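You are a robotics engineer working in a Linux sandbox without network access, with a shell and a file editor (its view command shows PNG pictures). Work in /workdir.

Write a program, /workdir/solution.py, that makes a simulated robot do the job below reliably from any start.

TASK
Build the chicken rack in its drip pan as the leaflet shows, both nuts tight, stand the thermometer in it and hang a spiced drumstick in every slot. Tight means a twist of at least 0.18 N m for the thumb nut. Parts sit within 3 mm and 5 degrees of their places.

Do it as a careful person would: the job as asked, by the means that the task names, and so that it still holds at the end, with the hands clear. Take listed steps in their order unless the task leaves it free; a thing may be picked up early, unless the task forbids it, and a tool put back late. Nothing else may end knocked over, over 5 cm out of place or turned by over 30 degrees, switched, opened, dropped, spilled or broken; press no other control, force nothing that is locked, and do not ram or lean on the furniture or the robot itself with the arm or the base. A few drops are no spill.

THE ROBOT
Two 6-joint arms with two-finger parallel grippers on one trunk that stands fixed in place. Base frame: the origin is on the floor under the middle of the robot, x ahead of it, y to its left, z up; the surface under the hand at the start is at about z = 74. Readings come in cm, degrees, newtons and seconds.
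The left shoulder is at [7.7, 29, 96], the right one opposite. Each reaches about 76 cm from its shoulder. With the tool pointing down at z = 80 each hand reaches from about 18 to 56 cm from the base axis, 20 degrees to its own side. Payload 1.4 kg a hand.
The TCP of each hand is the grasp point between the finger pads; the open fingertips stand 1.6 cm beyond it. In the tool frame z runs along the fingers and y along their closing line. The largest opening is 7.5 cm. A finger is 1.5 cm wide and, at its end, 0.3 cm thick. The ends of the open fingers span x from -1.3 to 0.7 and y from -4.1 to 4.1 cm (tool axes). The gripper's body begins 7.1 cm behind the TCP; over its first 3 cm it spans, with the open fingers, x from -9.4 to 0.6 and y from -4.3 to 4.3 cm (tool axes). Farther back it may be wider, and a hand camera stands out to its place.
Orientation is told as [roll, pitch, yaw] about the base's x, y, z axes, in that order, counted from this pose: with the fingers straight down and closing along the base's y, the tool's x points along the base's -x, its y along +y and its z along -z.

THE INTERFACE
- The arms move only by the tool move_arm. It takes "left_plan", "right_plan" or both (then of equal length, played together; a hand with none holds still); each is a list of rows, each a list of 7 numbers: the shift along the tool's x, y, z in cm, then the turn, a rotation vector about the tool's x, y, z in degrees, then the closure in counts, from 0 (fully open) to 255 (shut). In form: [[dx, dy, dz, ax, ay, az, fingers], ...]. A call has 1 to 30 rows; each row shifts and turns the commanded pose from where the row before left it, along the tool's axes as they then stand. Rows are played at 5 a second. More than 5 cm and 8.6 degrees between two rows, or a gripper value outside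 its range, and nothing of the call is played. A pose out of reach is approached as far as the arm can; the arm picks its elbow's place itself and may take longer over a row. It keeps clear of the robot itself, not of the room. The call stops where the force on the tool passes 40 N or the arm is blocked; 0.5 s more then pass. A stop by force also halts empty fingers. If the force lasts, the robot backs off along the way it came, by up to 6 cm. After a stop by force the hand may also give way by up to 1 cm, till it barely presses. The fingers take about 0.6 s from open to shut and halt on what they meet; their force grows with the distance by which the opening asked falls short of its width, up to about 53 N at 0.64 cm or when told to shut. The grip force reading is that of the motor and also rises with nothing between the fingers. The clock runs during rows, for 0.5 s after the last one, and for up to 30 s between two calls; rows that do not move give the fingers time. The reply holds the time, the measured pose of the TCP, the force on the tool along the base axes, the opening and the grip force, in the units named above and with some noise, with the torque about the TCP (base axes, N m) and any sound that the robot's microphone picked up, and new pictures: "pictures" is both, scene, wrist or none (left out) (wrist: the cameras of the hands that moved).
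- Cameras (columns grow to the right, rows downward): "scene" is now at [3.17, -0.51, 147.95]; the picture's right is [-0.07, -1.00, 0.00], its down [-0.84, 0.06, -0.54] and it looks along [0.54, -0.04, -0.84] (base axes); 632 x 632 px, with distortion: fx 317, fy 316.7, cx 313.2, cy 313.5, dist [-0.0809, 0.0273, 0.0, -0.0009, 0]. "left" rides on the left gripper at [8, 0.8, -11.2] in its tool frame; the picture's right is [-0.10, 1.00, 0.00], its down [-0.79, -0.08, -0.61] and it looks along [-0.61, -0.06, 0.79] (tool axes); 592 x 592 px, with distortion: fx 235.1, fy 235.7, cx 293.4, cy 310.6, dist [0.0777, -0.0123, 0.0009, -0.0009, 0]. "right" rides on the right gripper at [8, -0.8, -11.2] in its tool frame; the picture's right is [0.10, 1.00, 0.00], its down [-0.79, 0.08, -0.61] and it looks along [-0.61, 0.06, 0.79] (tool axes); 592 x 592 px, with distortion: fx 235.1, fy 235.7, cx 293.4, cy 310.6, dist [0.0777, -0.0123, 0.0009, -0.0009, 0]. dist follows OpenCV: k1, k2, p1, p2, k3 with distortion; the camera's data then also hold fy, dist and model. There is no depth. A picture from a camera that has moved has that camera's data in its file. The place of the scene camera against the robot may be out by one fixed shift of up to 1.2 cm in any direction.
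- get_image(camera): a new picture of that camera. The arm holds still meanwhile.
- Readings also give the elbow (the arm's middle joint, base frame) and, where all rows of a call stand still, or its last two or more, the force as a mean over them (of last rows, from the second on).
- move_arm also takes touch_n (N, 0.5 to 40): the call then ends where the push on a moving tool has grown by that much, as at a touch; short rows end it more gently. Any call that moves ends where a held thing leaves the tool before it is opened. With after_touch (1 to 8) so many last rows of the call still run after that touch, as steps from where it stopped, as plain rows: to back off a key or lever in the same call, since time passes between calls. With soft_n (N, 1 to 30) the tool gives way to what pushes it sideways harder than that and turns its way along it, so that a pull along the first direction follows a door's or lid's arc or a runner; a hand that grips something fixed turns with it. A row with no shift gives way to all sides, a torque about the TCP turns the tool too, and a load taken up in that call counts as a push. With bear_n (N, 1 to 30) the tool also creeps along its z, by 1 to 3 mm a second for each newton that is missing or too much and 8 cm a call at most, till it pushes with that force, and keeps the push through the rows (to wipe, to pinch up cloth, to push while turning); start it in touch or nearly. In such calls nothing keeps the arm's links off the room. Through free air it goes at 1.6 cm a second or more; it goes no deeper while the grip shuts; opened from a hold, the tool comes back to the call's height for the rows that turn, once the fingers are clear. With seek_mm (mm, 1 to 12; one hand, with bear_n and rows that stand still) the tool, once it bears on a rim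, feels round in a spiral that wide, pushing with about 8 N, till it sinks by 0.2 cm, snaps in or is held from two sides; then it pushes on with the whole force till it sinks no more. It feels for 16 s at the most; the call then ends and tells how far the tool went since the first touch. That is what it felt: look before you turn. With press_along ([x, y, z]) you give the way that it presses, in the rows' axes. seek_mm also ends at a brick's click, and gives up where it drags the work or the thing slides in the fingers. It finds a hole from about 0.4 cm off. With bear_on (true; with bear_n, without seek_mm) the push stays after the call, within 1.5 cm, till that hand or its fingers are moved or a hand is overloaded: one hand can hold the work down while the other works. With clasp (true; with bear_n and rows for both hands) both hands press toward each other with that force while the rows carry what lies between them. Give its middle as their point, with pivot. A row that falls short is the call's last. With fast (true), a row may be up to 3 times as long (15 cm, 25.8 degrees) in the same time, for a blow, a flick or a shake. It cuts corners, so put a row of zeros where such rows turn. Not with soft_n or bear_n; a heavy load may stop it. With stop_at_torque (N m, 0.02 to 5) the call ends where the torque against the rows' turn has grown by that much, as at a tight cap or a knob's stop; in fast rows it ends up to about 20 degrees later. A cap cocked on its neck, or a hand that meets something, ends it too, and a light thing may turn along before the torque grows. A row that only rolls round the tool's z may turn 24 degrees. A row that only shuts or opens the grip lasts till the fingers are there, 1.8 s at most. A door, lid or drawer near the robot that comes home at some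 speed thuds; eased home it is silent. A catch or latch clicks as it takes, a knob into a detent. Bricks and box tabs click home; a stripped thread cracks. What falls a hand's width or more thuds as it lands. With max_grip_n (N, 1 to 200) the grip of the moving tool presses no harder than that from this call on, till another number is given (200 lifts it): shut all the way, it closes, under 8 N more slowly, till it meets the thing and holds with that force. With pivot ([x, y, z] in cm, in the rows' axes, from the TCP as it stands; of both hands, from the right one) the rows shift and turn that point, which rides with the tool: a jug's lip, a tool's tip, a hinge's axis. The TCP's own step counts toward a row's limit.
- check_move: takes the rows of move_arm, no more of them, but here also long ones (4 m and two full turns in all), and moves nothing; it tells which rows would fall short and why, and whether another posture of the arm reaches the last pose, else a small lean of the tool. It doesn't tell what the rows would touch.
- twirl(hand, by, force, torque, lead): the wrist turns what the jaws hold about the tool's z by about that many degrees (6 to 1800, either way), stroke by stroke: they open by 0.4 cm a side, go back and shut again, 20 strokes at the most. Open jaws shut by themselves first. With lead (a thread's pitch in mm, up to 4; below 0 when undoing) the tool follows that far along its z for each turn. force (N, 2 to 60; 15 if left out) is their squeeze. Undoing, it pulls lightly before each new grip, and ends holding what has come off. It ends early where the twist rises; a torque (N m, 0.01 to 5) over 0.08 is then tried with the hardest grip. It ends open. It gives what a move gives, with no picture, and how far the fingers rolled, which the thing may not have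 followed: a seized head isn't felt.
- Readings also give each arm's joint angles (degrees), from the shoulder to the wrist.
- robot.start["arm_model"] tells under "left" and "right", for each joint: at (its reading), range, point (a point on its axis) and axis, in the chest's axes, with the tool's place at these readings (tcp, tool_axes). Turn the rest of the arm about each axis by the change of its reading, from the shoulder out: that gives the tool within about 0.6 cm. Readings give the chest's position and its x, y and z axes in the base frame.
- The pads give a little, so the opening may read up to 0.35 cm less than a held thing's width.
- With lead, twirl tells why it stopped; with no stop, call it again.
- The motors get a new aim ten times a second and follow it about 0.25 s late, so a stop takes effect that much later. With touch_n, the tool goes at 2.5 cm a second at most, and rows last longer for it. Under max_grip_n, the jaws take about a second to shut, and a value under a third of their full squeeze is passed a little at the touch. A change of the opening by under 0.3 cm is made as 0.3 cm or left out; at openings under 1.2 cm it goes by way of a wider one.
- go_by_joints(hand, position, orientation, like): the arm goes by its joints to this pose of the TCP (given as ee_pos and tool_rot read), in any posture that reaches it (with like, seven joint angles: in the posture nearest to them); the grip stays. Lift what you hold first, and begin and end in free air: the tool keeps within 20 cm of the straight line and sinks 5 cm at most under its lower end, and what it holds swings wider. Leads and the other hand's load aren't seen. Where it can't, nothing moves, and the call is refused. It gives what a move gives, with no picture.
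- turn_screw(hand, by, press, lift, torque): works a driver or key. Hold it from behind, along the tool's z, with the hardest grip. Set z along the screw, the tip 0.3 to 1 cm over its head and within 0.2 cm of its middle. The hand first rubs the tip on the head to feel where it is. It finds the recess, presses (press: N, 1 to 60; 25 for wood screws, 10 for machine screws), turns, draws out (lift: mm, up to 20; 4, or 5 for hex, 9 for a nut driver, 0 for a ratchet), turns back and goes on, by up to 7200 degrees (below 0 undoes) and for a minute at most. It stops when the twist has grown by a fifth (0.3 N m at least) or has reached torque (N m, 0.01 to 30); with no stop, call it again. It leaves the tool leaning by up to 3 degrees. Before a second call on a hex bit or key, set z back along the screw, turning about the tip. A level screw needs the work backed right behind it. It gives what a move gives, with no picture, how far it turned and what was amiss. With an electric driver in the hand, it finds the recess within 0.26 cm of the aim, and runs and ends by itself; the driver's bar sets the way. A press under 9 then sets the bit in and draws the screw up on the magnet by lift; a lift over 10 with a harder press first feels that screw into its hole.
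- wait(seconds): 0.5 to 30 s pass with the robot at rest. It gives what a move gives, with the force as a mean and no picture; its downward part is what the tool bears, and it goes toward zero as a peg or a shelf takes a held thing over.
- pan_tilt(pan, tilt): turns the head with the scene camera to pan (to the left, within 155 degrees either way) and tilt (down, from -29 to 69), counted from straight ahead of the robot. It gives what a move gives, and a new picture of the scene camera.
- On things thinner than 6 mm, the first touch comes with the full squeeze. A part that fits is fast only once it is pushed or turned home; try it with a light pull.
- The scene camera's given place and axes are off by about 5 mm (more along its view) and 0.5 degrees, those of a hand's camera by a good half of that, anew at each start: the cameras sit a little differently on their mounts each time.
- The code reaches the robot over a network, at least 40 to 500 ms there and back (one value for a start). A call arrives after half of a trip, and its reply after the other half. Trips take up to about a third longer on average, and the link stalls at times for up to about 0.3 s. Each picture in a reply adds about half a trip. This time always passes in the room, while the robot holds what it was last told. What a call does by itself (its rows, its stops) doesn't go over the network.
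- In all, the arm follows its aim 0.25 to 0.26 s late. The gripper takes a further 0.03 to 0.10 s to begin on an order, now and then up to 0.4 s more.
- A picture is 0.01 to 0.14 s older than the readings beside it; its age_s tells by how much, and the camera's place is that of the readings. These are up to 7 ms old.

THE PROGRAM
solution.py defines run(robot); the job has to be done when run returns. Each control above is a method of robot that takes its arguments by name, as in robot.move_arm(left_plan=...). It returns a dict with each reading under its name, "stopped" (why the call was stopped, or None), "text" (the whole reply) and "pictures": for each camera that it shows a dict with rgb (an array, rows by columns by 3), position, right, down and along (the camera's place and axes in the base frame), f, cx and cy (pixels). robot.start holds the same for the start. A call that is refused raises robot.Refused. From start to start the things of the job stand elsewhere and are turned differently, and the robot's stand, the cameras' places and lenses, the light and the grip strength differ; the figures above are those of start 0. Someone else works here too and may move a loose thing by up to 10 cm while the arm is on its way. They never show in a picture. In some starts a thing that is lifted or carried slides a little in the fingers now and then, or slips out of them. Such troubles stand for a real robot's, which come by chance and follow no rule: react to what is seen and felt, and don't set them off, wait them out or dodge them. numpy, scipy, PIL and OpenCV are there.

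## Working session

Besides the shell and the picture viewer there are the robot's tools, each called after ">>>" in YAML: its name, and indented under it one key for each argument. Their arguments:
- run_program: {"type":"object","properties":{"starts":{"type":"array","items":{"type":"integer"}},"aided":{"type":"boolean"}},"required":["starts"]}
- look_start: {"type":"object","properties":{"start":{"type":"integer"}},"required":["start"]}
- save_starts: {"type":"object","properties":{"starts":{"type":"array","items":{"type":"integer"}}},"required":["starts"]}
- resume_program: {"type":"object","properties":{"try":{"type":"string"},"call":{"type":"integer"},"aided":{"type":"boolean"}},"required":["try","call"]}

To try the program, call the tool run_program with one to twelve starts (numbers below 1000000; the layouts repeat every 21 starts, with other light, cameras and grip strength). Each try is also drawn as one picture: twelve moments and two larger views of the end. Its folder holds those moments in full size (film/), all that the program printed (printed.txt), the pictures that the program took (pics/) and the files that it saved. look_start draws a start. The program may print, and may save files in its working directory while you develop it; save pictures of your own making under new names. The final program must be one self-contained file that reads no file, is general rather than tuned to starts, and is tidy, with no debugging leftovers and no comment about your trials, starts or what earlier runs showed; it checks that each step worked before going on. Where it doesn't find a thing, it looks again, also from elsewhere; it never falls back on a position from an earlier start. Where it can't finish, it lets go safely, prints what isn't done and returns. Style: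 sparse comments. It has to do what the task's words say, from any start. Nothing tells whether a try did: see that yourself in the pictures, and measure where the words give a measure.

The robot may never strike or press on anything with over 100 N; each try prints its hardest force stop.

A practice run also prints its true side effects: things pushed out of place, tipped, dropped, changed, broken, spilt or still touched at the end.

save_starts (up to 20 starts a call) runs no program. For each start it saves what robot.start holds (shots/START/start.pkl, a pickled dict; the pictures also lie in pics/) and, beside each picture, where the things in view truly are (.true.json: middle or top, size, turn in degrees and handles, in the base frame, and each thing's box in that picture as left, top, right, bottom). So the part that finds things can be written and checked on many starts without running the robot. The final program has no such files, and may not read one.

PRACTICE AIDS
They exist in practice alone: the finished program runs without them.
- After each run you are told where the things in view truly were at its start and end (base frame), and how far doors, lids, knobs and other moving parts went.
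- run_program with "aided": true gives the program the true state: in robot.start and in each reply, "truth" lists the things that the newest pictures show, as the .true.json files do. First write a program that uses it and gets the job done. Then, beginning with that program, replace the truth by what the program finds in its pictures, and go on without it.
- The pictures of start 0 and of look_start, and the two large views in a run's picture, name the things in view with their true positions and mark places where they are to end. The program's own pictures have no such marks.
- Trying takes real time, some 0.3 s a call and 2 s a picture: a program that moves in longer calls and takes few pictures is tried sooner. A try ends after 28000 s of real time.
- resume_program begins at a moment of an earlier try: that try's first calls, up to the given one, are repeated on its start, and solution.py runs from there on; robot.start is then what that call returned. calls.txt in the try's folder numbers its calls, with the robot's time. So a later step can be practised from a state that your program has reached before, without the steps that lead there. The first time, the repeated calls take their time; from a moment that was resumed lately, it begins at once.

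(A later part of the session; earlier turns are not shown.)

View /workdir/v/a.png

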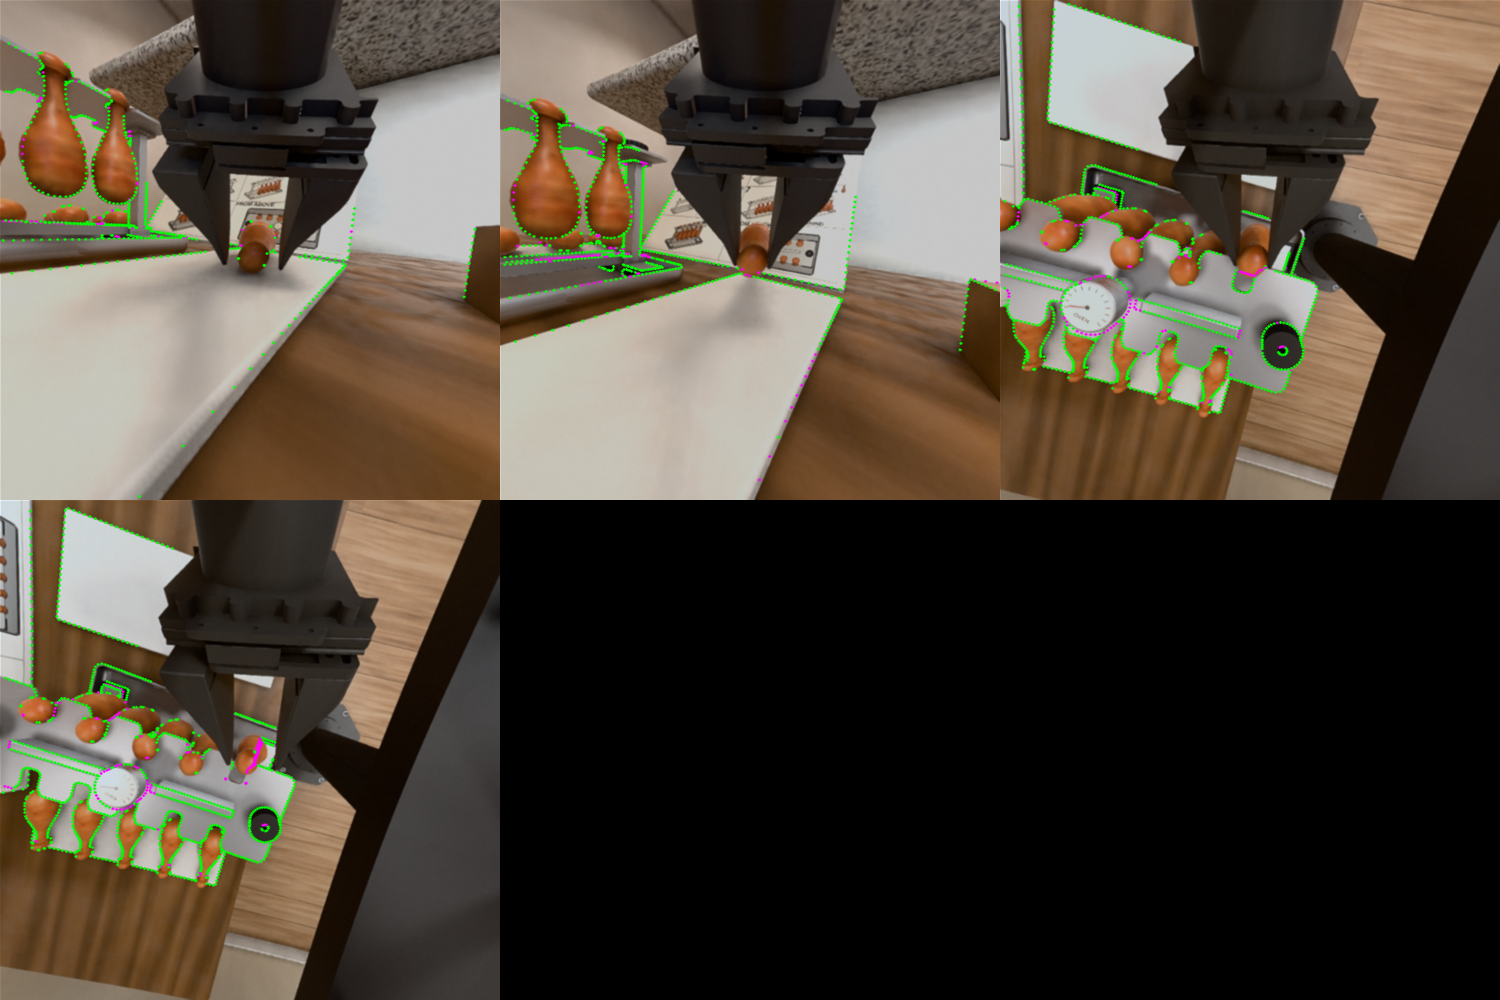

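```bash
cd /workdir; cat src/j_look.py
```

```text
# ---------------------------------------------------------------- looking

PARK = np.array([-50, -10, 100, 70, 90, 0.0])
LIKELY = {'table': 0.1, 'block': 0.25, 'nut': 0.4, 'thermometer': 0.5}
LARGE = ('leaflet', 'board', 'drumstick', 'pan', 'rail', 'brace', 'upright')
SMALL = ('block', 'thermometer', 'nut')
APART = {'board': 20, 'nut': 2.5, 'drumstick': 3}


class Observer:
    def __init__(self, robot):
        self.robot = robot
        self.world = World(robot.start)
        self.arms = {h: Arm(robot, self.world, h) for h in HANDS}
        self.pan = self.world.one('pan')
        self.views = collections.deque(maxlen=5)

    def picture(self, camera):
        self.views.append(self.world.view(camera, self.robot.get_image(camera=camera)['pictures'][camera]))
        return self.views[-1]

    def look(self, cameras, *things):
        return self.world.follow([self.picture(camera) for camera in cameras], things)

    def confirm(self, cameras, *things):
        for _ in range(2):
            seen = self.look(cameras, *things)
            missing = [t for t in things if seen.get(t, 1) < SEEN]
            if not missing:
                return
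        for t in missing:
            t.lost = True
        raise Trouble('the %s is not where it was' % missing[0].kind)

    def park(self, arm):
        if norm((arm.q - PARK) * LEVER) > 5:
            arm.travel(PARK)

    def free_arm(self, point):
        return min(self.arms.values(), key=lambda arm: norm(point - shoulder(arm.hand)) + 99 * bool(arm.load))

    def face(self, arm, points, near, far, lowest=35, unlike=()):
        """Brings a hand's camera to where it sees the points, if possible not along the given directions."""
        world, rng, n = self.world, self.world.rng, 6000
        points = np.reshape(points, (-1, 3))
        A = Rz(rng.uniform(0, 360, n)) @ Ry(rng.uniform(90 + lowest, 175, n)) @ Rz(rng.uniform(0, 360, n))
        distance, aside = rng.uniform(near, far, n), rng.uniform(-25, 25, n)
        eyes = points.mean(0) - distance[:, None] * A[:, :, 2]
        T = np.tile(np.eye(4), (n, 1, 1))
        T[:, :3, :3] = A @ Rx(aside) @ Ry(rng.uniform(5, 25, n))
        T[:, :3, 3] = eyes - T[:, :3, :3] @ world.mount[arm.hand][:3, 3]
        Q = arm.solve(T)
        cost = 2 * distance / near + strain(Q) + np.linalg.norm((Q - arm.q) * LEVER, axis=1) / 60 + abs(aside) / 80
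        cost += sum(2.5 * (A[:, :, 2] @ unit(way)) ** 2 for way in unlike)
        best = [i for i in np.argsort(cost) if spare(Q[i]).min() > 2][:400]
        options = []
        for i in np.array(best)[arm.clearance(Q[best], load=arm.load, apart=4.5) > 2.5][:90] if best else ():
            there = copy.copy(world)
            there.q = {**world.q, arm.hand: Q[i] - world.joint_error(arm.hand, Q[i])}
            lost = there.hidden(arm.hand, eyes[i], points + 2.2 * unit(eyes[i] - points))
            lost |= there.behind_robot(arm.hand, eyes[i], points)
            seen = apply(inv(T[i] @ world.mount[arm.hand]), points)
            options.append((cost[i] + 8 * (lost | (abs(seen[:, :2]).max(1) > 1.05 * seen[:, 2])).mean(), i))
        if options:
            arm.travel(Q[min(options)[1]])
        elif far < 60:
            self.face(arm, points, near + 5, far + 20, min(lowest, 20), unlike)
        else:
            raise Trouble('there is no place to look from')

    def accept(self, things, found, least):
        """Gives the best poses that were found to things of one kind that are still missing."""
        world, kind, balls = self.world, things[0].kind, things[0].shape.balls

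        def apart(other, T):
            M = inv(world.pose(other)) @ T
            return norm(M[:3, 3]) > APART.get(kind, 4) and (other.shape.distance(apply(M, balls[:, :3])) > balls[:, 3] - 0.8).all()

        for score, T in found:
            thing = next((t for t in things if not t.known), None)
            if thing and score > least and all(apart(t, T) for t in world.all(kind) if t.known):
                flat = min(angle(T[2, :3], rest[2, :3]) for rest in KINDS[kind][2]) < 0.1
                if kind in ('pan', 'block'):
                    T = max((T @ pose(R=Rz(a)) for a in range(0, 360, KINDS[kind][1])), key=lambda U: U[:, 0] @ thing.local[:, 0])
                world.put(thing, T, lying(1.0, 4) if flat else np.repeat([0.7, 5], 3))

    def scan(self, views, kinds, centre=(55, 0), radius=65):
        for things in map(self.world.all, kinds):
            if not all(t.known for t in things):
                missing = next(t for t in things if not t.known)
                self.accept(things, find(self.world, views, missing, centre, radius, count=6 + len(things)), LIKELY.get(missing.kind, 0.45))

    def tour(self, arm, points):
        """Looks at these points of the table from close by, and forgets what does not show there."""
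        shares = collections.defaultdict(list)
        for point in points:
            self.face(arm, self.on_top(*point), 28, 45, 45)
            for thing, share in self.look([arm.hand]).items():
                shares[thing].append(share)
        for thing in shares:
            if thing.kind in GRIPS and self.free_arm(thing.local[:3, 3]) is arm:
                thing.known &= bool(max(shares[thing]) > 0.25)

    def survey(self):
        world, left, right = self.world, *self.arms.values()
        for arm in self.arms.values():
            arm.travel(np.r_[min(arm.q[0], 25), PARK[1:]])
            self.park(arm)
        for t in world.things:
            t.known = False
        view = world.view('scene', self.robot.pan_tilt(pan=-4, tilt=60)['pictures']['scene'])
        self.scan([view], LARGE[:4], radius=40)
        if not self.pan.known:
            raise Trouble('the pan is not in sight')
        self.scan([view], ['table'], self.pan.local[:3, 3] + 13.5 * X, 5.5)
        self.scan([view], LARGE[4:])
        world.see(view, search=False)
        self.tour(left, ((20, 42), (25, 30), (18, 0)))
        self.park(left)
        self.views.append(view)
        self.scan(self.views, LARGE)
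        self.tour(right, ((15, -5), (10, -38), (28, -42), (42, -35)))
        self.scan(self.views, LARGE + SMALL)
        world.see(self.views[-1], search=False)

    def on_top(self, x, y):
        """A point over the table, counted from the middle of its near edge."""
        return self.world.one('table').local[:3, 3] + [x - TABLE_HALF[0], y, 2]

    def inspect(self, thing):
        """Looks at a thing closely from two sides; tells whether it is there."""
        world, along = self.world, []
        for _ in range(2):
            middle = apply(world.pose(thing), thing.shape.middle)
            arm = self.free_arm(middle)
            self.face(arm, middle, 18 + 0.5 * thing.shape.extent, 40, 40, along)
            along = [middle - world.camera(arm.hand)[0][:3, 3]]
            if self.look([arm.hand], *[self.pan] * (thing.parent is self.pan), thing).get(thing, 0) < SEEN + 0.1:
                return False
        return world.overlap(thing) < 0.6

    def overlook(self, centre, height):
        """Pictures of a part of the table from several sides, with the hand kept above a given height."""
        arm, along = self.free_arm(centre), []
        if not self.arms[arm.other].load:
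            self.park(self.arms[arm.other])
        if arm.tool[2, 3] < TABLE + height + 5:
            self.park(arm)
        try:
            arm.floor = TABLE + height - 1
            for _ in range(3):
                self.face(arm, centre + np.r_[9 * circle(7), 3 * circle(3)], 26, 42, 45, along)
                self.look([arm.hand])
                along = [centre - self.world.camera(arm.hand)[0][:3, 3]]
            self.park(arm)
        finally:
            arm.floor = 0
        self.look(['scene'])
        return list(self.views)[-4:]

    def seek(self, thing):
        """Looks for a thing about where it was last, and then all over the table."""
        world = self.world
        if thing.known and thing.parent is self.pan:
            world.unsettle(thing, 0.15)
            if self.inspect(thing):
                thing.lost = False
                return
        last = world.pose(thing)[:3, 3] * [1, 1, 0] + (TABLE + 2) * Z if thing.known else self.on_top(20, -40)
        everywhere = sorted((self.on_top(x, y) for x in (12, 36) for y in (-38, -13, 13, 38)), key=lambda p: norm(p - last))
        places = [(last, 15)] * thing.known + [(p, 21) for p in everywhere]
        for arm in self.arms.values():
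            if not arm.load:
                self.park(arm)
        thing.known = thing.lost = thing.done = False
        for centre, radius in places:
            views = self.overlook(centre, thing.shape.high[2])
            for guess in find(world, views, thing, centre, radius, True)[:3]:
                self.accept([thing], [guess], 0.22 if centre is last else 0.3)
                if thing.known and self.inspect(thing):
                    return
                thing.known = False
        raise Trouble('the %s cannot be found' % thing.kind)
```

```bash
cd /workdir && sed -n '1,/def hang_drumstick/p' src/l_job.py
```

```text
# ---------------------------------------------------------------- the job

RAIL = FLOOR + SHOULDER
BOSS = 2.0
HANG = PLATE - 4.48
KNOB_OUT = 3.35
NUT_TRAVEL = 0.6
PITCH = 0.1
FREE_TURN = 0.88 * 360 * NUT_TRAVEL / PITCH
SNUG, ENOUGH, TIGHT = 0.1, 0.23, 0.33
PAN_RANGE = (35.0, 47.0)
FRAME = ('upright', 'brace', 'rail', 'nut')
TRIES = 7


def bridging(T, half, near, far):
    """The pose T with its near and far ends raised."""
    return T @ pose((near + far) / 2 * Z, Ry(math.degrees((near - far) / (2 * half))))


class Job(Carrier):
    turned = FREE_TURN
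    retrying = 0
    trouble = None

    def in_pan(self, *point):
        return self.world.pose(self.pan) @ pose(point)

    def post(self, end):
        return max(self.world.all('upright'), key=lambda t: end * t.local[0, 3])

    def across(self, height, level):
        """The pose midway between the uprights, as they stand at that height."""
        near, far = (apply(self.world.pose(self.post(end)), height * Z) for end in (-1, 1))
        T = self.in_pan(0, 0, level)
        return pose(np.r_[(near + far)[:2] / 2, T[2, 3]], Rz(heading(far - near) - heading(T[:, 0])) @ T[:3, :3])

    def watch(self, arm, points, *unlike):
        """Brings up the other hand for a second view; gives both cameras."""
        other = self.arms[arm.other]
        self.face(other, points, 16, 35, 15, [np.mean(points, 0) - self.world.camera(arm.hand)[0][:3, 3], *unlike])
        return [arm.hand, other.hand]

    def descent(self, tip):
        """The line along which a tip of the held thing goes down: that of the shoulder alone, if it is steep enough."""
        rates = self.hop.arm.rates(apply(self.hop.thing.local, tip))[:3, 1]
        return rates / rates[2] if angle(rates / rates[2], Z) < 17 else Z

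    def level(self, T, tip):
        """Takes a tip of the held thing up or down to its height in that pose; it may touch."""
        arm, point = self.hop.arm, apply(self.hop.thing.local, tip)
        if self.descent(tip) is Z:
            arm.glide(self.aim(T), 0.25, 0 * Z, point)
        else:
            arm.dip(self.miss(T, tip)[2], point)

    def hover(self, entry, aside, cameras, within, tip):
        """Sets a tip of the held thing just over its place in the entry pose, or a little aside."""
        arm, thing, line = self.hop.arm, self.hop.thing, self.descent(tip)

        def place():
            return shifted(entry(), aside + 0.45 * line)

        if self.miss(place(), tip)[2] > 0:
            arm.glide(self.aim(place()), point=apply(thing.local, tip))
        else:
            self.level(place(), tip)
        for k in range(3):
            before = self.pan.local
            self.confirm(cameras, self.pan, thing)
            say('  over', self.miss(place(), tip))  # DEV
            if k and norm(gap(before, self.pan.local)) > 0.5 and norm(self.miss(place(), tip)[:2]) > 0.6:
                self.world.unsettle(thing, 0.3)
                raise Trouble('the %s drags the pan along' % thing.kind)
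            if arm.settle(self.aim(place()), apply(thing.local, tip), within, line) < 2.5:
                break

    def seat(self, entry, cameras, within, tip=(0, 0, 0), size=(0.25, 0.25, 0), swing=0):
        """Lowers a tip of the held thing into the opening that it meets at the entry pose, feeling about if need be."""
        arm, thing = self.hop.arm, self.hop.thing

        def height():
            return self.miss(entry(), tip)[2]

        for attempt in range(7):
            self.hover(entry, 0.06 * math.sqrt(attempt) * (Rz(137 * attempt) @ X) * np.sign(size), cameras, within, tip)
            for k in range(2):
                if height() > -0.35:
                    self.level(shifted(entry(), -0.55 * Z), tip)
                    say('  down', self.miss(entry(), tip), arm.force, self.descent(tip))  # DEV
                if height() > -0.2 and not k and (swing or attempt % 2 or self.descent(tip) is Z or not size[0]):
                    here = self.aim(shifted(entry(), (height() - 0.05) * Z))
                    arm.stir(here, apply(thing.local, tip), size, 0.6 + 0.1 * attempt, swing)
                    say('  stir', self.miss(entry(), tip), arm.force)  # DEV
            if height() < -0.3:
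                self.confirm(cameras, self.pan, thing)
                say('  seen', self.miss(entry(), tip))  # DEV
                if height() < -0.25 and norm(self.miss(entry(), tip)[:2]) < 0.45:
                    return
        raise Trouble('the %s did not go in' % thing.kind)

    def check(self, thing, goal, cameras, tips, within):
        """Makes sure that a thing sits in its place."""
        world = self.world
        self.jostle()
        world.loosen(thing, (0.08, 0.08, 0.15, 1, 0.7, 0.5))
        for _ in range(2):
            self.confirm(cameras, self.pan, thing)
            say('  left', *[gap(goal(), world.pose(thing), tip)[:3] for tip in tips])  # DEV
            if all((abs(gap(goal(), world.pose(thing), tip)[:3]) < within).all() for tip in tips):
                thing.done = True
                return thing
            world.unsettle(thing, 0.15)
        raise Trouble('the %s does not sit right' % thing.kind)

    def leave(self, goal, cameras, tips):
        return self.check(self.let_go(self.pan), goal, cameras, tips, 0.3)

    def review(self, thing):
        """Opens the step of a part again if it has been pushed out of its place."""
        before = thing.local
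        self.seek(thing)
        thing.done &= bool(norm(gap(before, thing.local) / np.repeat([0.7, 5], 3)) < 1)
        if not thing.done:
            raise Trouble('the %s has left its place' % thing.kind)

    def jostle(self):
        """Allows for the play of the uprights in their seats."""
        for t in self.world.all('upright'):
            if t.done:
                self.world.loosen(t, (0.04, 0.04, 0, 0.03, 0.03, 0.3))

    def shift_pan(self, goal):
        world, T = self.world, self.world.pose(self.pan)
        way = [between(T, goal, 0.5), goal]
        hop = cheapest(self.hops(self.pan, self.options(self.pan, [T, T], 1.6), self.options(self.pan, way, 1.0), way))
        if not hop:
            raise Trouble('there is no grip on the pan')
        self.take(hop)
        hop.arm.glide(self.aim(goal), 0.4, 2 * unit(gap(T, goal)[:3]))
        self.let_go()
        T = world.pose(self.pan)
        world.put(self.pan, pose((*T[:2, 3], TABLE), Rz(heading(T[:, 0]))), lying(0.4, 1.5))
        self.confirm([hop.arm.hand], self.pan)

    def place_pan(self):
        """Slides the pan along the table, if that is needed to reach all of the rack."""
        T = self.world.pose(self.pan)
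        if self.pan.done or PAN_RANGE[0] < T[0, 3] < PAN_RANGE[1]:
            return
        if self.hop:
            self.discard()
        way = max(np.clip(T[0, 3], PAN_RANGE[0] + 3, PAN_RANGE[1] - 3), self.on_top(12.5, 0)[0]) - T[0, 3]
        goals = [shifted(T, way * Rz(a) @ X) for a in range(-20, 21, 5)]
        self.shift_pan(max(goals, key=lambda goal: room_for(self.world, self.pan, goal)))
        self.pan.done = True

    def fit_upright(self, end):
        def goal():
            return self.in_pan(end * SPAN, 0, FLOOR)

        arm = self.bring('upright', lambda: from_above(goal()))
        cameras = self.watch(arm, apply(goal(), [(0, -4, 1), (0, 4, 1)]))
        self.confirm(cameras, self.pan, arm.load)
        self.seat(lambda: shifted(goal(), (SEAT - FLOOR) * Z), cameras, (0.07, 0.07, 0.25, 1, 1.5, 0.5))
        arm.glide(self.aim(goal()), 0.25, -Z)
        thing = self.leave(goal, cameras, [(0, -5, 0), (0, 5, 0), (0, 0, 8)])
        self.world.assume(thing, lambda T: [*T[:2, 2], T[2, 3] - FLOOR], [0.001, 0.001, 0.03])

    def fit_brace(self):
        def goal(near=0.0, far=0.0):
            return bridging(self.across(CHEEK, FLOOR + FOOT + 0.6), 12.5, near, far)

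        def way():
            """Its near end goes up to the near upright first; the raised far end then swings in."""
            slanted = [pose((x - 12.85, 0, 2), Rz(a) @ Ry(-13)) @ pose(12.85 * X) for x, a in ((1.8, 10), (0.13, 8), (0.13, 0))]
            return [goal() @ T for T in slanted + [pose(1.8 * Z), pose()]]

        for post in self.world.all('upright') * bool(self.retrying):
            self.review(post)
        arm = self.bring('brace', way)
        brace, outside = arm.load, self.miss(goal())[2] > 4
        # Between the uprights it cannot slide lengthwise, whatever the pictures suggest.
        brace.free[0] = outside
        cameras = self.watch(arm, apply(goal(), [(-12, 0, 1), (-10, 0, 3)]), Z)
        for k in (1, 2) if outside else ():
            self.confirm(cameras, self.pan, brace)
            arm.glide(self.aim(way()[k]))
            if k == 1:
                arm.settle(self.aim(way()[k]), brace.local[:3, 3], (0.1, 0.3, 0.25, 2, 1, 1))
                brace.free[0] = 0
            say('  in', self.miss(way()[k]), arm.force)  # DEV
        self.confirm(cameras, self.pan, brace)
        self.seat(lambda: goal(1.1, 2.2), cameras, (0.12, 0.07, 0.25, 2, 0.8, 0.7), -12.5 * X, (0, 0.3, 0))
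        arm.glide(shifted(arm.tool, -0.7 * Z), 0.25, 0 * Z)

        # Loose between the fingers and led from side to side, it drops into its far cradle too.
        low = shifted(arm.tool, goal()[:3, 1:3] @ (0.3 * Z - apply(inv(goal()) @ arm.tool, 1.2 * Z))[1:])
        with contextlib.suppress(Dropped):
            arm.jaws(arm.width + 0.37)
        for y in (0.6, -0.6, 0.9, -0.9, 0):
            for _ in range(2):
                with contextlib.suppress(Dropped):
                    arm.glide(shifted(low, y * goal()[:3, 1]), 0.15, 0 * Z)
                    break
        self.let_go(self.pan)
        self.check_brace(brace, goal)

    def check_brace(self, brace, goal):
        """Tells from both sides whether each end lies in its cradle, on top of it or beside it."""
        self.world.put(brace, goal(), lying(0.1, 0.3), self.pan)
        for arm in sorted(self.arms.values(), key=lambda arm: -norm(gap(arm.tool, goal())[:3])):
            self.face(arm, apply(goal(), np.outer([-11, -6, 0, 6, 11], X)), 20, 35, 25, [X, Z])
        views = [self.picture(hand) for hand in HANDS]
        self.world.match(views, [], [brace])
        poses = [goal(near, far) @ pose((a + b) / 2 * Y, Rz(math.degrees((b - a) / 25)))
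                 for (near, a), (far, b) in itertools.product([(0, 0), (1.1, 0), (0, 1.8), (0, -1.8)], repeat=2)]
        score, wrong = self.world.choose(views, brace, poses, 0.1 + 0.03 * self.retrying)
        say('  left', *[gap(goal(), self.world.pose(brace), tip)[:3] for tip in (-12 * X, 12 * X)])  # DEV
        brace.free[0], brace.lost = 0, score < SEEN + 0.2
        if wrong or brace.lost:
            raise Trouble('the brace does not sit right')
        brace.done = True

    def fit_rail(self):
        def goal():
            return self.across(STUD_TOP, RAIL)

        def onto(end, near, far):
            T = bridging(goal(), SPAN, near, far)
            return shifted(T, (apply(self.world.pose(self.post(end)), STUD_TOP * Z) - apply(T, end * SPAN * X)) * [1, 1, 0])

        arm, stud = self.bring('rail', lambda: from_above(goal())), STUD_TOP - SHOULDER
        cameras = self.watch(arm, apply(goal(), [(-SPAN, 0, 1), (-SPAN, 0, -2), (-12, 0, 4)]))
        self.confirm(cameras, self.pan, arm.load)
        self.seat(lambda: onto(-1, stud, stud + 1.3), cameras, (0.04, 0.04, 0.25, 2, 0.8, 0.4), -SPAN * X)
        cameras = self.watch(arm, apply(goal(), [(SPAN, 0, 1), (SPAN, 0, -2), (12, 0, 2.5)]))
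        self.seat(lambda: onto(1, 0.3, stud), cameras, (0.04, 0.04, 0.25, 2, 0.6, 0.7), SPAN * X)
        arm.glide(self.aim(goal()), 0.25, -Z)
        self.leave(goal, cameras, [(x, y, 0) for x in (-SPAN, SPAN) for y in (-2, 2)])

    def rack_part(self, kind, point):
        return next((t for t in self.world.all(kind) if t.known and t.parent is self.pan and norm(t.local[:3, 3] - point) < 2), None)

    def feel_stud(self, entry, cameras):
        """Rests the held nut on the stud, beside its hole; gives its height there."""
        arm, nut = self.hop.arm, self.hop.thing
        self.hover(entry, 0.4 * Y, cameras, (0.15, 0.1, 0.3, 2, 2, 30), 0 * Z)
        for _ in range(2):
            self.level(shifted(entry(), 0.4 * Y - 0.55 * Z), 0 * Z)
        say('  felt', self.miss(entry()), arm.force)  # DEV
        if self.miss(entry())[2] < -0.42:
            self.world.unsettle(nut, 0.3)
            raise Trouble('the nut does not meet its stud')
        self.world.unsettle(nut, 0.08)
        self.world.assume(nut, lambda T: gap(entry(), arm.tool @ T)[2:3], [0.05])
        self.confirm(cameras, self.pan, nut)
        say('  felt', self.miss(entry()), arm.force)  # DEV
        return self.miss(entry())[2]

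    def fit_nut(self, end):
        def goal(height=0.0):
            return pose(apply(self.world.pose(self.post(end)), (SHOULDER + PLATE + height) * Z))

        nut = self.rack_part('nut', (end * SPAN, 0, RAIL + PLATE))
        if not nut or gap(goal(), self.world.pose(nut))[2] > NUT_TRAVEL + 0.3:
            arm = self.bring('nut', lambda: from_above(goal()))
            nut = arm.load
            cameras = self.watch(arm, apply(self.world.pose(nut), np.r_[1.5 * circle(6) + 0.7 * Z, [-0.5 * Z, -2.5 * Z]]))
            self.confirm(cameras, self.pan, nut)
            top = 1.08 + self.feel_stud(lambda: goal(1.15), cameras)
            first, last = sweep(arm, nut, goal()[:3, 3], inv(nut.local))
            swing = np.clip((first - last) / 2 - abs(wrap((first + last) / 2)), 5, 35)
            self.seat(lambda: goal(top), cameras, (0.04, 0.04, 0.25, 2, 2, 30), size=(0.17, 0.17, 0), swing=swing)
            self.level(goal(top - 0.7), 0 * Z)
            say('  home', self.miss(goal(top)), arm.force)  # DEV
            self.turned = 0
            self.leave(lambda: goal(NUT_TRAVEL), cameras, [0 * Z, 2 * Z]).done = False
        self.tighten(nut, goal)

    def tighten(self, nut, goal):
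        """Screws the nut down stroke by stroke, until the torque is well above what it was while it ran free."""
        world = self.world
        for elbow in (STRETCHED, STRETCHED - 4, 0):
            options = [(arm, grip.pose, *sweep(arm, nut, goal()[:3, 3], grip.pose, elbow))
                       for arm in self.arms.values() for grip in GRIPS['nut'] if grip.pose[2, 2] < -0.25]
            arm, grip, first, last = max(options, key=lambda o: min(o[2] - o[3], 200) * (150 - angle(o[1][:3, 2], -Z))
                                         - norm(o[0].tool[:3, 3] - goal()[:3, 3]))
            if first - last >= 24:
                break
        if first - last < 10:
            raise Trouble('the nut is out of reach')
        point, opening, lag = inv(grip)[:3, 3], 4.2, np.zeros(3)
        say('TURN', arm.hand, first, last, angle(grip[:3, 2], -Z))  # DEV

        def tool(a):
            return pose(world.pose(nut)[:3, 3], Rz(a)) @ grip

        def now():
            return (first + last) / 2 + wrap(heading((arm.tool @ inv(grip))[:, 0]) - (first + last) / 2)

        def swing(to, rest=0, push=None, aside=0 * Z):
            a = now()
            rows = 3 + int(max(abs(to - a) / 14, abs(arm.solve(tool(to)) - arm.q)[:5].max() / 5))
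            path = [shifted(tool(a + t * (to - a)), t * aside) for t in eased(rows)]
            arm.follow(arm.solve(np.array(path)), rest, push, point, fast=bool(abs(to - a) > 5 * rows))
            return a - now()

        def locate():
            world.loosen(nut, (0.02, 0.02, 0.05, 0, 0, 0))
            self.confirm([arm.hand, 'scene'], self.pan)
            stud = apply(inv(world.pose(self.pan)), goal()[:3, 3])
            world.assume(nut, lambda T: [*T[:2, 2], *(T[:2, 3] - stud[:2])], [0.005, 0.005, 0.03, 0.03])

        def take_hold(look):
            """Swings the open fingers back, allowing for how they fell short of the nut before, and shuts them."""
            for k in range(5):
                if k:
                    swing(first - 14)
                swing(first, aside=lag)
                miss = gap(arm.tool, tool(first), point)[:3]
                lag[:] = np.clip(lag + 0.6 * miss, -0.4, 0.4)
                if look or k == 3:
                    locate()
                    look, miss = False, gap(arm.tool, tool(first), point)[:3]
                say('  back', miss, lag)  # DEV
                if norm(miss) < 0.25 + 0.05 * k:
                    arm.jaws(0, 200 if self.turned + first - last > FREE_TURN else 30)
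                    if 2.4 < arm.width < 3.2:
                        return
                    arm.jaws(opening)
                    look = True
            nut.lost = True
            raise Trouble('the fingers missed the nut')

        def tight():
            return torques[-1] > TIGHT or sum(torque > ENOUGH for torque in torques[-9:]) > 4

        def screw():
            step = 8 if torques[-1] > SNUG else max(22, FREE_TURN - 1.5 * (first - last) - 100 - self.turned)
            step = max(swing(max(last, now() - step), 2, -Z), 4)
            self.turned += step
            nut.local = shifted(nut.local, -np.clip(gap(goal(), world.pose(nut))[2], 0, PITCH * step / 360) * Z)
            reading = arm.reply[arm.hand + '_ft_torque'][2]
            if self.turned < FREE_TURN and reading < 2 * TIGHT:
                idle.append((now(), reading))
            else:
                torques.append(reading - np.median([r for _, r in sorted(idle, key=lambda i: abs(i[0] - now()))[:3]] or 0.05))
            say('  stroke %.0f at %.0f sum %.0f' % (step, now(), self.turned), 'h %.2f' % gap(goal(), world.pose(nut))[2], gap(tool(now()), arm.tool, point)[:5], arm.force, arm.reply[arm.hand + '_ft_torque'], arm.width, '%.2f' % torques[-1])  # DEV

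        middle = (first + last) / 2
        away = unit(Z - tool(middle)[:3, 2])
        if arm.clearance(arm.solve(np.array([shifted(tool(a), BACK * away) for a in (first, middle, last)]))).min() < 2:
            self.park(self.arms[arm.other])
        arm.jaws(opening)
        arm.travel(arm.solve(shifted(tool(middle), BACK * away)))
        self.confirm([arm.hand], self.pan, nut)
        arm.glide(tool(middle))
        idle, torques, most = [], [0], max(self.turned, FREE_TURN) + 1200
        for stroke in itertools.count():
            take_hold(stroke % 4 == 0)
            while now() > last + 5 and not tight() and self.turned < most:
                screw()
            arm.closure = round(255 * (1 - opening / OPEN))
            arm.follow([arm.q], 1, 0 * Z)
            if tight() or self.turned >= most:
                break
        say('TIGHT', '%.0f' % self.turned, '%.2f' % torques[-1], stroke)  # DEV
        arm.shift(BACK * unit(Z - arm.tool[:3, 2]))
        self.jostle()
        self.confirm([arm.hand], self.pan, nut)
        if not tight() or gap(goal(), world.pose(nut))[2] > 0.25:
            raise Trouble('the nut is not tight')
        nut.done = True

    def fit_thermometer(self):
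        def goal(height=0.0):
            return pose(apply(self.world.pose(self.world.one('rail')), BOSS * Z) + (height - 2.95) * Z)

        arm = self.bring('thermometer', lambda: [goal(9.5), goal(4.5), goal()])
        cameras = self.watch(arm, apply(goal(), [3 * Z, 7 * Z]))
        self.confirm(cameras, self.pan, arm.load)
        if self.miss(goal())[2] > 6:
            self.seat(lambda: goal(7.1), cameras, (0.06, 0.06, 0.25, 2, 2, 30), -4.15 * Z)
        for height in (5, 3, 1.5, 0):
            arm.glide(self.aim(goal(height)), 0.4, 0 * Z)
            say('  down', self.miss(goal()), arm.force)  # DEV
        self.leave(goal, cameras, [3.5 * Z])

    def hang_drumstick(self, side, x):
```

```bash
cd /workdir && grep -h -B1 "  hung" runs/035_*/dbg.txt | grep " see " | grep -o "| dr [-0-9.]*" | awk '{print int($3*10)/10}' | sort -n | uniq -c | tr '\n' ';'; echo; grep -h -B1 "  left" runs/035_*/dbg.txt | grep " see " | grep -o "| [a-z][a-z] -1.00" | sort | uniq -c; grep -h "TROUBLE" runs/035_*/dbg.txt | sed 's/ *[0-9]* TROUBLE//; s/\[.*//' | sort | uniq -c | sort -rn; grep -h "   in \[" runs/035_*/dbg.txt | awk 'END{print NR}'; sed -n 1,175p src/f_world.py
```

```text
      1 -1;     15 0.7;     26 0.8;     53 0.9;     14 1;
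      6  there is no grip on the nut 
      5  the right arm fell short 
      3  the left arm fell short 
      1  the thermometer cannot be found 
      1  the nut cannot be found 
      1  the fingers missed the nut 
      1  the drumstick is not where it was 
      1  the drumstick did not go into its slot 
      1  stopped in row 9 (left hand): the held thing left the tool; the commanded pose is now the measured one 
      1  stopped in row 8 (left hand): the held thing left the tool; the commanded pose is now the measured one 
      1  stopped in row 13 (right hand): the held thing left the tool; the commanded pose is now the measured one 
140

# ---------------------------------------------------------------- what is known of the room

PLAY_SD = np.array([0.06, 0.06, 0.07, 0.12, 0.12, 0.1])
SLACK = np.array([0.15, 0.08, 0.06, 0.07, 0.1, 0.08])
ARM_ERRORS = {
    'offset': (0, [1.0, 1.0, 1.0, 1.8, 1.8, 1.8]),
    'play': (0, PLAY_SD),
    'slack': (SLACK, 0.7 * SLACK),
    'sag': ([0, 0.04, 0.05, 0.5, 0.5, 0], [0, 0.04, 0.05, 0.3, 0.3, 0]),
    'base': (0, [0.5, 0.5, 0.4, 0.6, 0.6, 0.1]),
    'mount': (0, [0.2, 0.2, 0.35, 0.25, 0.25, 0.25]),
}
HEAD_SD = np.array([0.6, 0.6, 0.9, 0.5, 0.5, 0.5])
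SEEN, SURE = 0.45, 0.75
FAINT = {'block': 0.6}
PAD = 0.8 * Z
ROUND = ('nut', 'thermometer', 'drumstick')
MASS = {'pan': 0, 'upright': 0.15, 'brace': 0.1, 'rail': 0.4, 'drumstick': 0.08, 'thermometer': 0.03, 'nut': 0.01,
        'block': 0.08}
BALANCE = {'upright': 4.5, 'drumstick': -1.9, 'thermometer': 3.3}


def twist(x):
    return pose(x[:3], turn(x[3:]))


def twist_of(T):
    return np.r_[T[:3, 3], turn_of(T)]


def adjoint(T):
    A = np.zeros((6, 6))
    A[:3, :3] = A[3:, 3:] = T[:3, :3]
    A[:3, 3:] = np.radians(np.cross(T[:3, 3], T[:3, :3].T).T)
    return A


def tool_pose(reply, hand):
    return pose(reply[hand + '_ee_pos'], rolled(*reply[hand + '_tool_rot']) @ DOWN)


def lying(shift, spin):
    return np.array([shift, shift, 0.02, 0.05, 0.05, spin])


def whole(thing, apart):
    """The pan for a part that sits in it, unless that part is to be taken by itself."""
    return thing.parent if isinstance(thing.parent, Thing) and thing not in apart else thing


class Thing:
    def __init__(self, kind, slot):
        self.kind, self.shape, self.slot = kind, SHAPES[kind], slot
        self.local = np.eye(4)
        self.parent = None
        self.known = self.lost = self.done = False
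        self.free = np.ones(6)


class Match:
    """The edge points of one thing in one picture."""

    def __init__(self, thing, shape, points, relative, J):
        self.thing, self.shape, self.points, self.relative, self.J = thing, shape, points, relative, J
        self.share = self.firm = 0.0

    def linearise(self, view, x):
        M = self.relative @ twist(x)
        P = apply(M, self.points[:, :3])
        self.uv, D = view.slope(P)
        D = D @ M[:3, :3]
        piece = np.einsum('nij,nj->ni', D, self.points[:, 3:6])
        normal = unit(piece[:, ::-1] * [1, -1])
        outward = np.einsum('nij,nj->ni', D, self.points[:, 6:9])
        self.normal = normal * np.where((normal * outward).sum(1) < 0, -1, 1)[:, None]
        self.length = np.minimum(np.linalg.norm(piece, axis=1) / 4, 1)
        self.flow = np.concatenate([D, np.radians(np.cross(self.points[:, None, :3], D))], 2)
        self.A = np.einsum('ni,nij->nj', self.normal, self.flow)
        self.noise = np.hypot(0.6, self.shape.rough * view.f[0] / P[:, 2])

    def spread(self, cov):
        return np.sqrt(np.maximum(np.einsum('ni,ij,nj->n', self.A, cov, self.A), 0))

    def measure(self, view, reach):
        """Normal equations for the pose; a common outward bias of the edges is left free."""
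        reach = np.maximum(reach, 2.5 * self.noise)
        offset, clear = view.find_edges(self.uv, self.normal, self.points[:, 9], reach)
        scale = np.maximum(self.noise, reach / 3)
        weight = self.length * clear / (1 + (offset / scale / 1.5) ** 2) ** 2 / (1.3 * scale) ** 2
        self.good = (abs(offset) < 1.8 * self.noise) & (clear > 0.2)
        ways = self.length[:, None] * (self.normal @ circle(16)[:8, :2].T) ** 2
        self.share = self.length @ self.good / self.length.sum()
        self.firm = min(self.share, 0.1 + ((self.good @ ways + 0.7) / (ways.sum(0) + 0.7)).min())
        A = np.c_[self.A, 0.7 * self.noise]
        H, g = A.T @ (weight[:, None] * A), A.T @ (weight * offset)
        k = H[:6, 6] / (H[6, 6] + 1)
        return H[:6, :6] - np.outer(k, H[6, :6]), g[:6] - k * g[6]


class World:
    """One Kalman filter over the errors of the arms and cameras and the poses of all things."""

    def __init__(self, start):
        self.size = 0
        self.rng = np.random.default_rng(0)
        self.slots = {(h, part): self.reserve() for h in HANDS for part in ARM_ERRORS}
        self.slots['head'] = self.reserve()
        counts = {'upright': 2, 'nut': 2, 'board': 2, 'drumstick': 2 * len(SLOTS)}
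        self.things = [Thing(kind, self.reserve()) for kind in SHAPES for _ in range(counts.get(kind, 1))]
        self.x = np.zeros(self.size)
        sd = np.zeros(self.size)
        sd[self.slots['head']] = HEAD_SD
        self.q, self.told, self.width, self.mount = {}, {}, {}, {}
        self.side = {h: np.zeros(6) for h in HANDS}
        for h in HANDS:
            for part, prior in ARM_ERRORS.items():
                self.x[self.slots[h, part]], sd[self.slots[h, part]] = prior
        self.P = np.diag(sd ** 2)
        self.read(start)
        self.aim, self.adrift = dict(self.told), set()
        self.head = camera_pose(start['pictures']['scene'])
        for h in HANDS:
            self.mount[h] = inv(self.told[h]) @ camera_pose(start['pictures'][h])

    def reserve(self):
        self.size += 6
        return slice(self.size - 6, self.size)

    def all(self, kind):
        return [t for t in self.things if t.kind == kind]

    def one(self, kind):
        return self.all(kind)[0]

    def held(self, hand):
        return next((t for t in self.things if t.known and t.parent == hand), None)

    def read(self, reply):
        for h in HANDS:
            self.note(h, tool_pose(reply, h), np.delete(np.array(reply[h + '_joint angles'], float), 2), 0.3)
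            self.width[h] = float(reply[h + '_width'])

    def note(self, hand, T, q, weight):
        """Takes in the tool's pose as read, with joint angles that count by the given weight."""
        F, trust = forward(hand, q), np.array([4, 4, 4, 1, 1, 1])
        J = jacobian(hand, q, F[:3, 3]) * trust[:, None]
        q = q + np.linalg.solve(J.T @ J + weight * np.eye(6), J.T @ (gap(F, T) * trust))
        if hand in self.q:
            moved = np.maximum(abs(q - self.q[hand]) - 0.06, 0)
            self.shake(hand, moved / 3 + moved.max() / 15)
            self.side[hand] = np.clip(self.side[hand] + (q - self.q[hand]) / (SLACK + 0.05), -1, 1)
        self.q[hand], self.told[hand] = q, T

    def shake(self, hand, amount):
        keep, i = np.exp(-amount * np.ones(6)), self.slots[hand, 'play']
        self.x[i] *= keep
        self.P[i] *= keep[:, None]
        self.P[:, i] *= keep
        self.P[i, i] += np.diag((1 - keep ** 2) * PLAY_SD ** 2)

    def torque(self, hand, q):
        load = self.held(hand)
        return weight_torque(hand, q) + (MASS[load.kind] * self.burden(hand, q) if load else 0)

    def burden(self, hand, q):
        """The joints' torques for each kilogram of what the hand holds."""
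        load = self.held(hand)
        return force_torque(hand, q, -9.81 * Z, apply(load.local, BALANCE.get(load.kind, 0) * Z)) if load else np.zeros(6)

    def error(self, hand, part):
        return self.x[self.slots[hand, part]]

    def joint_error(self, hand, q, side=None):
        return (self.error(hand, 'offset') + self.error(hand, 'play') + self.error(hand, 'sag') * self.torque(hand, q)
```

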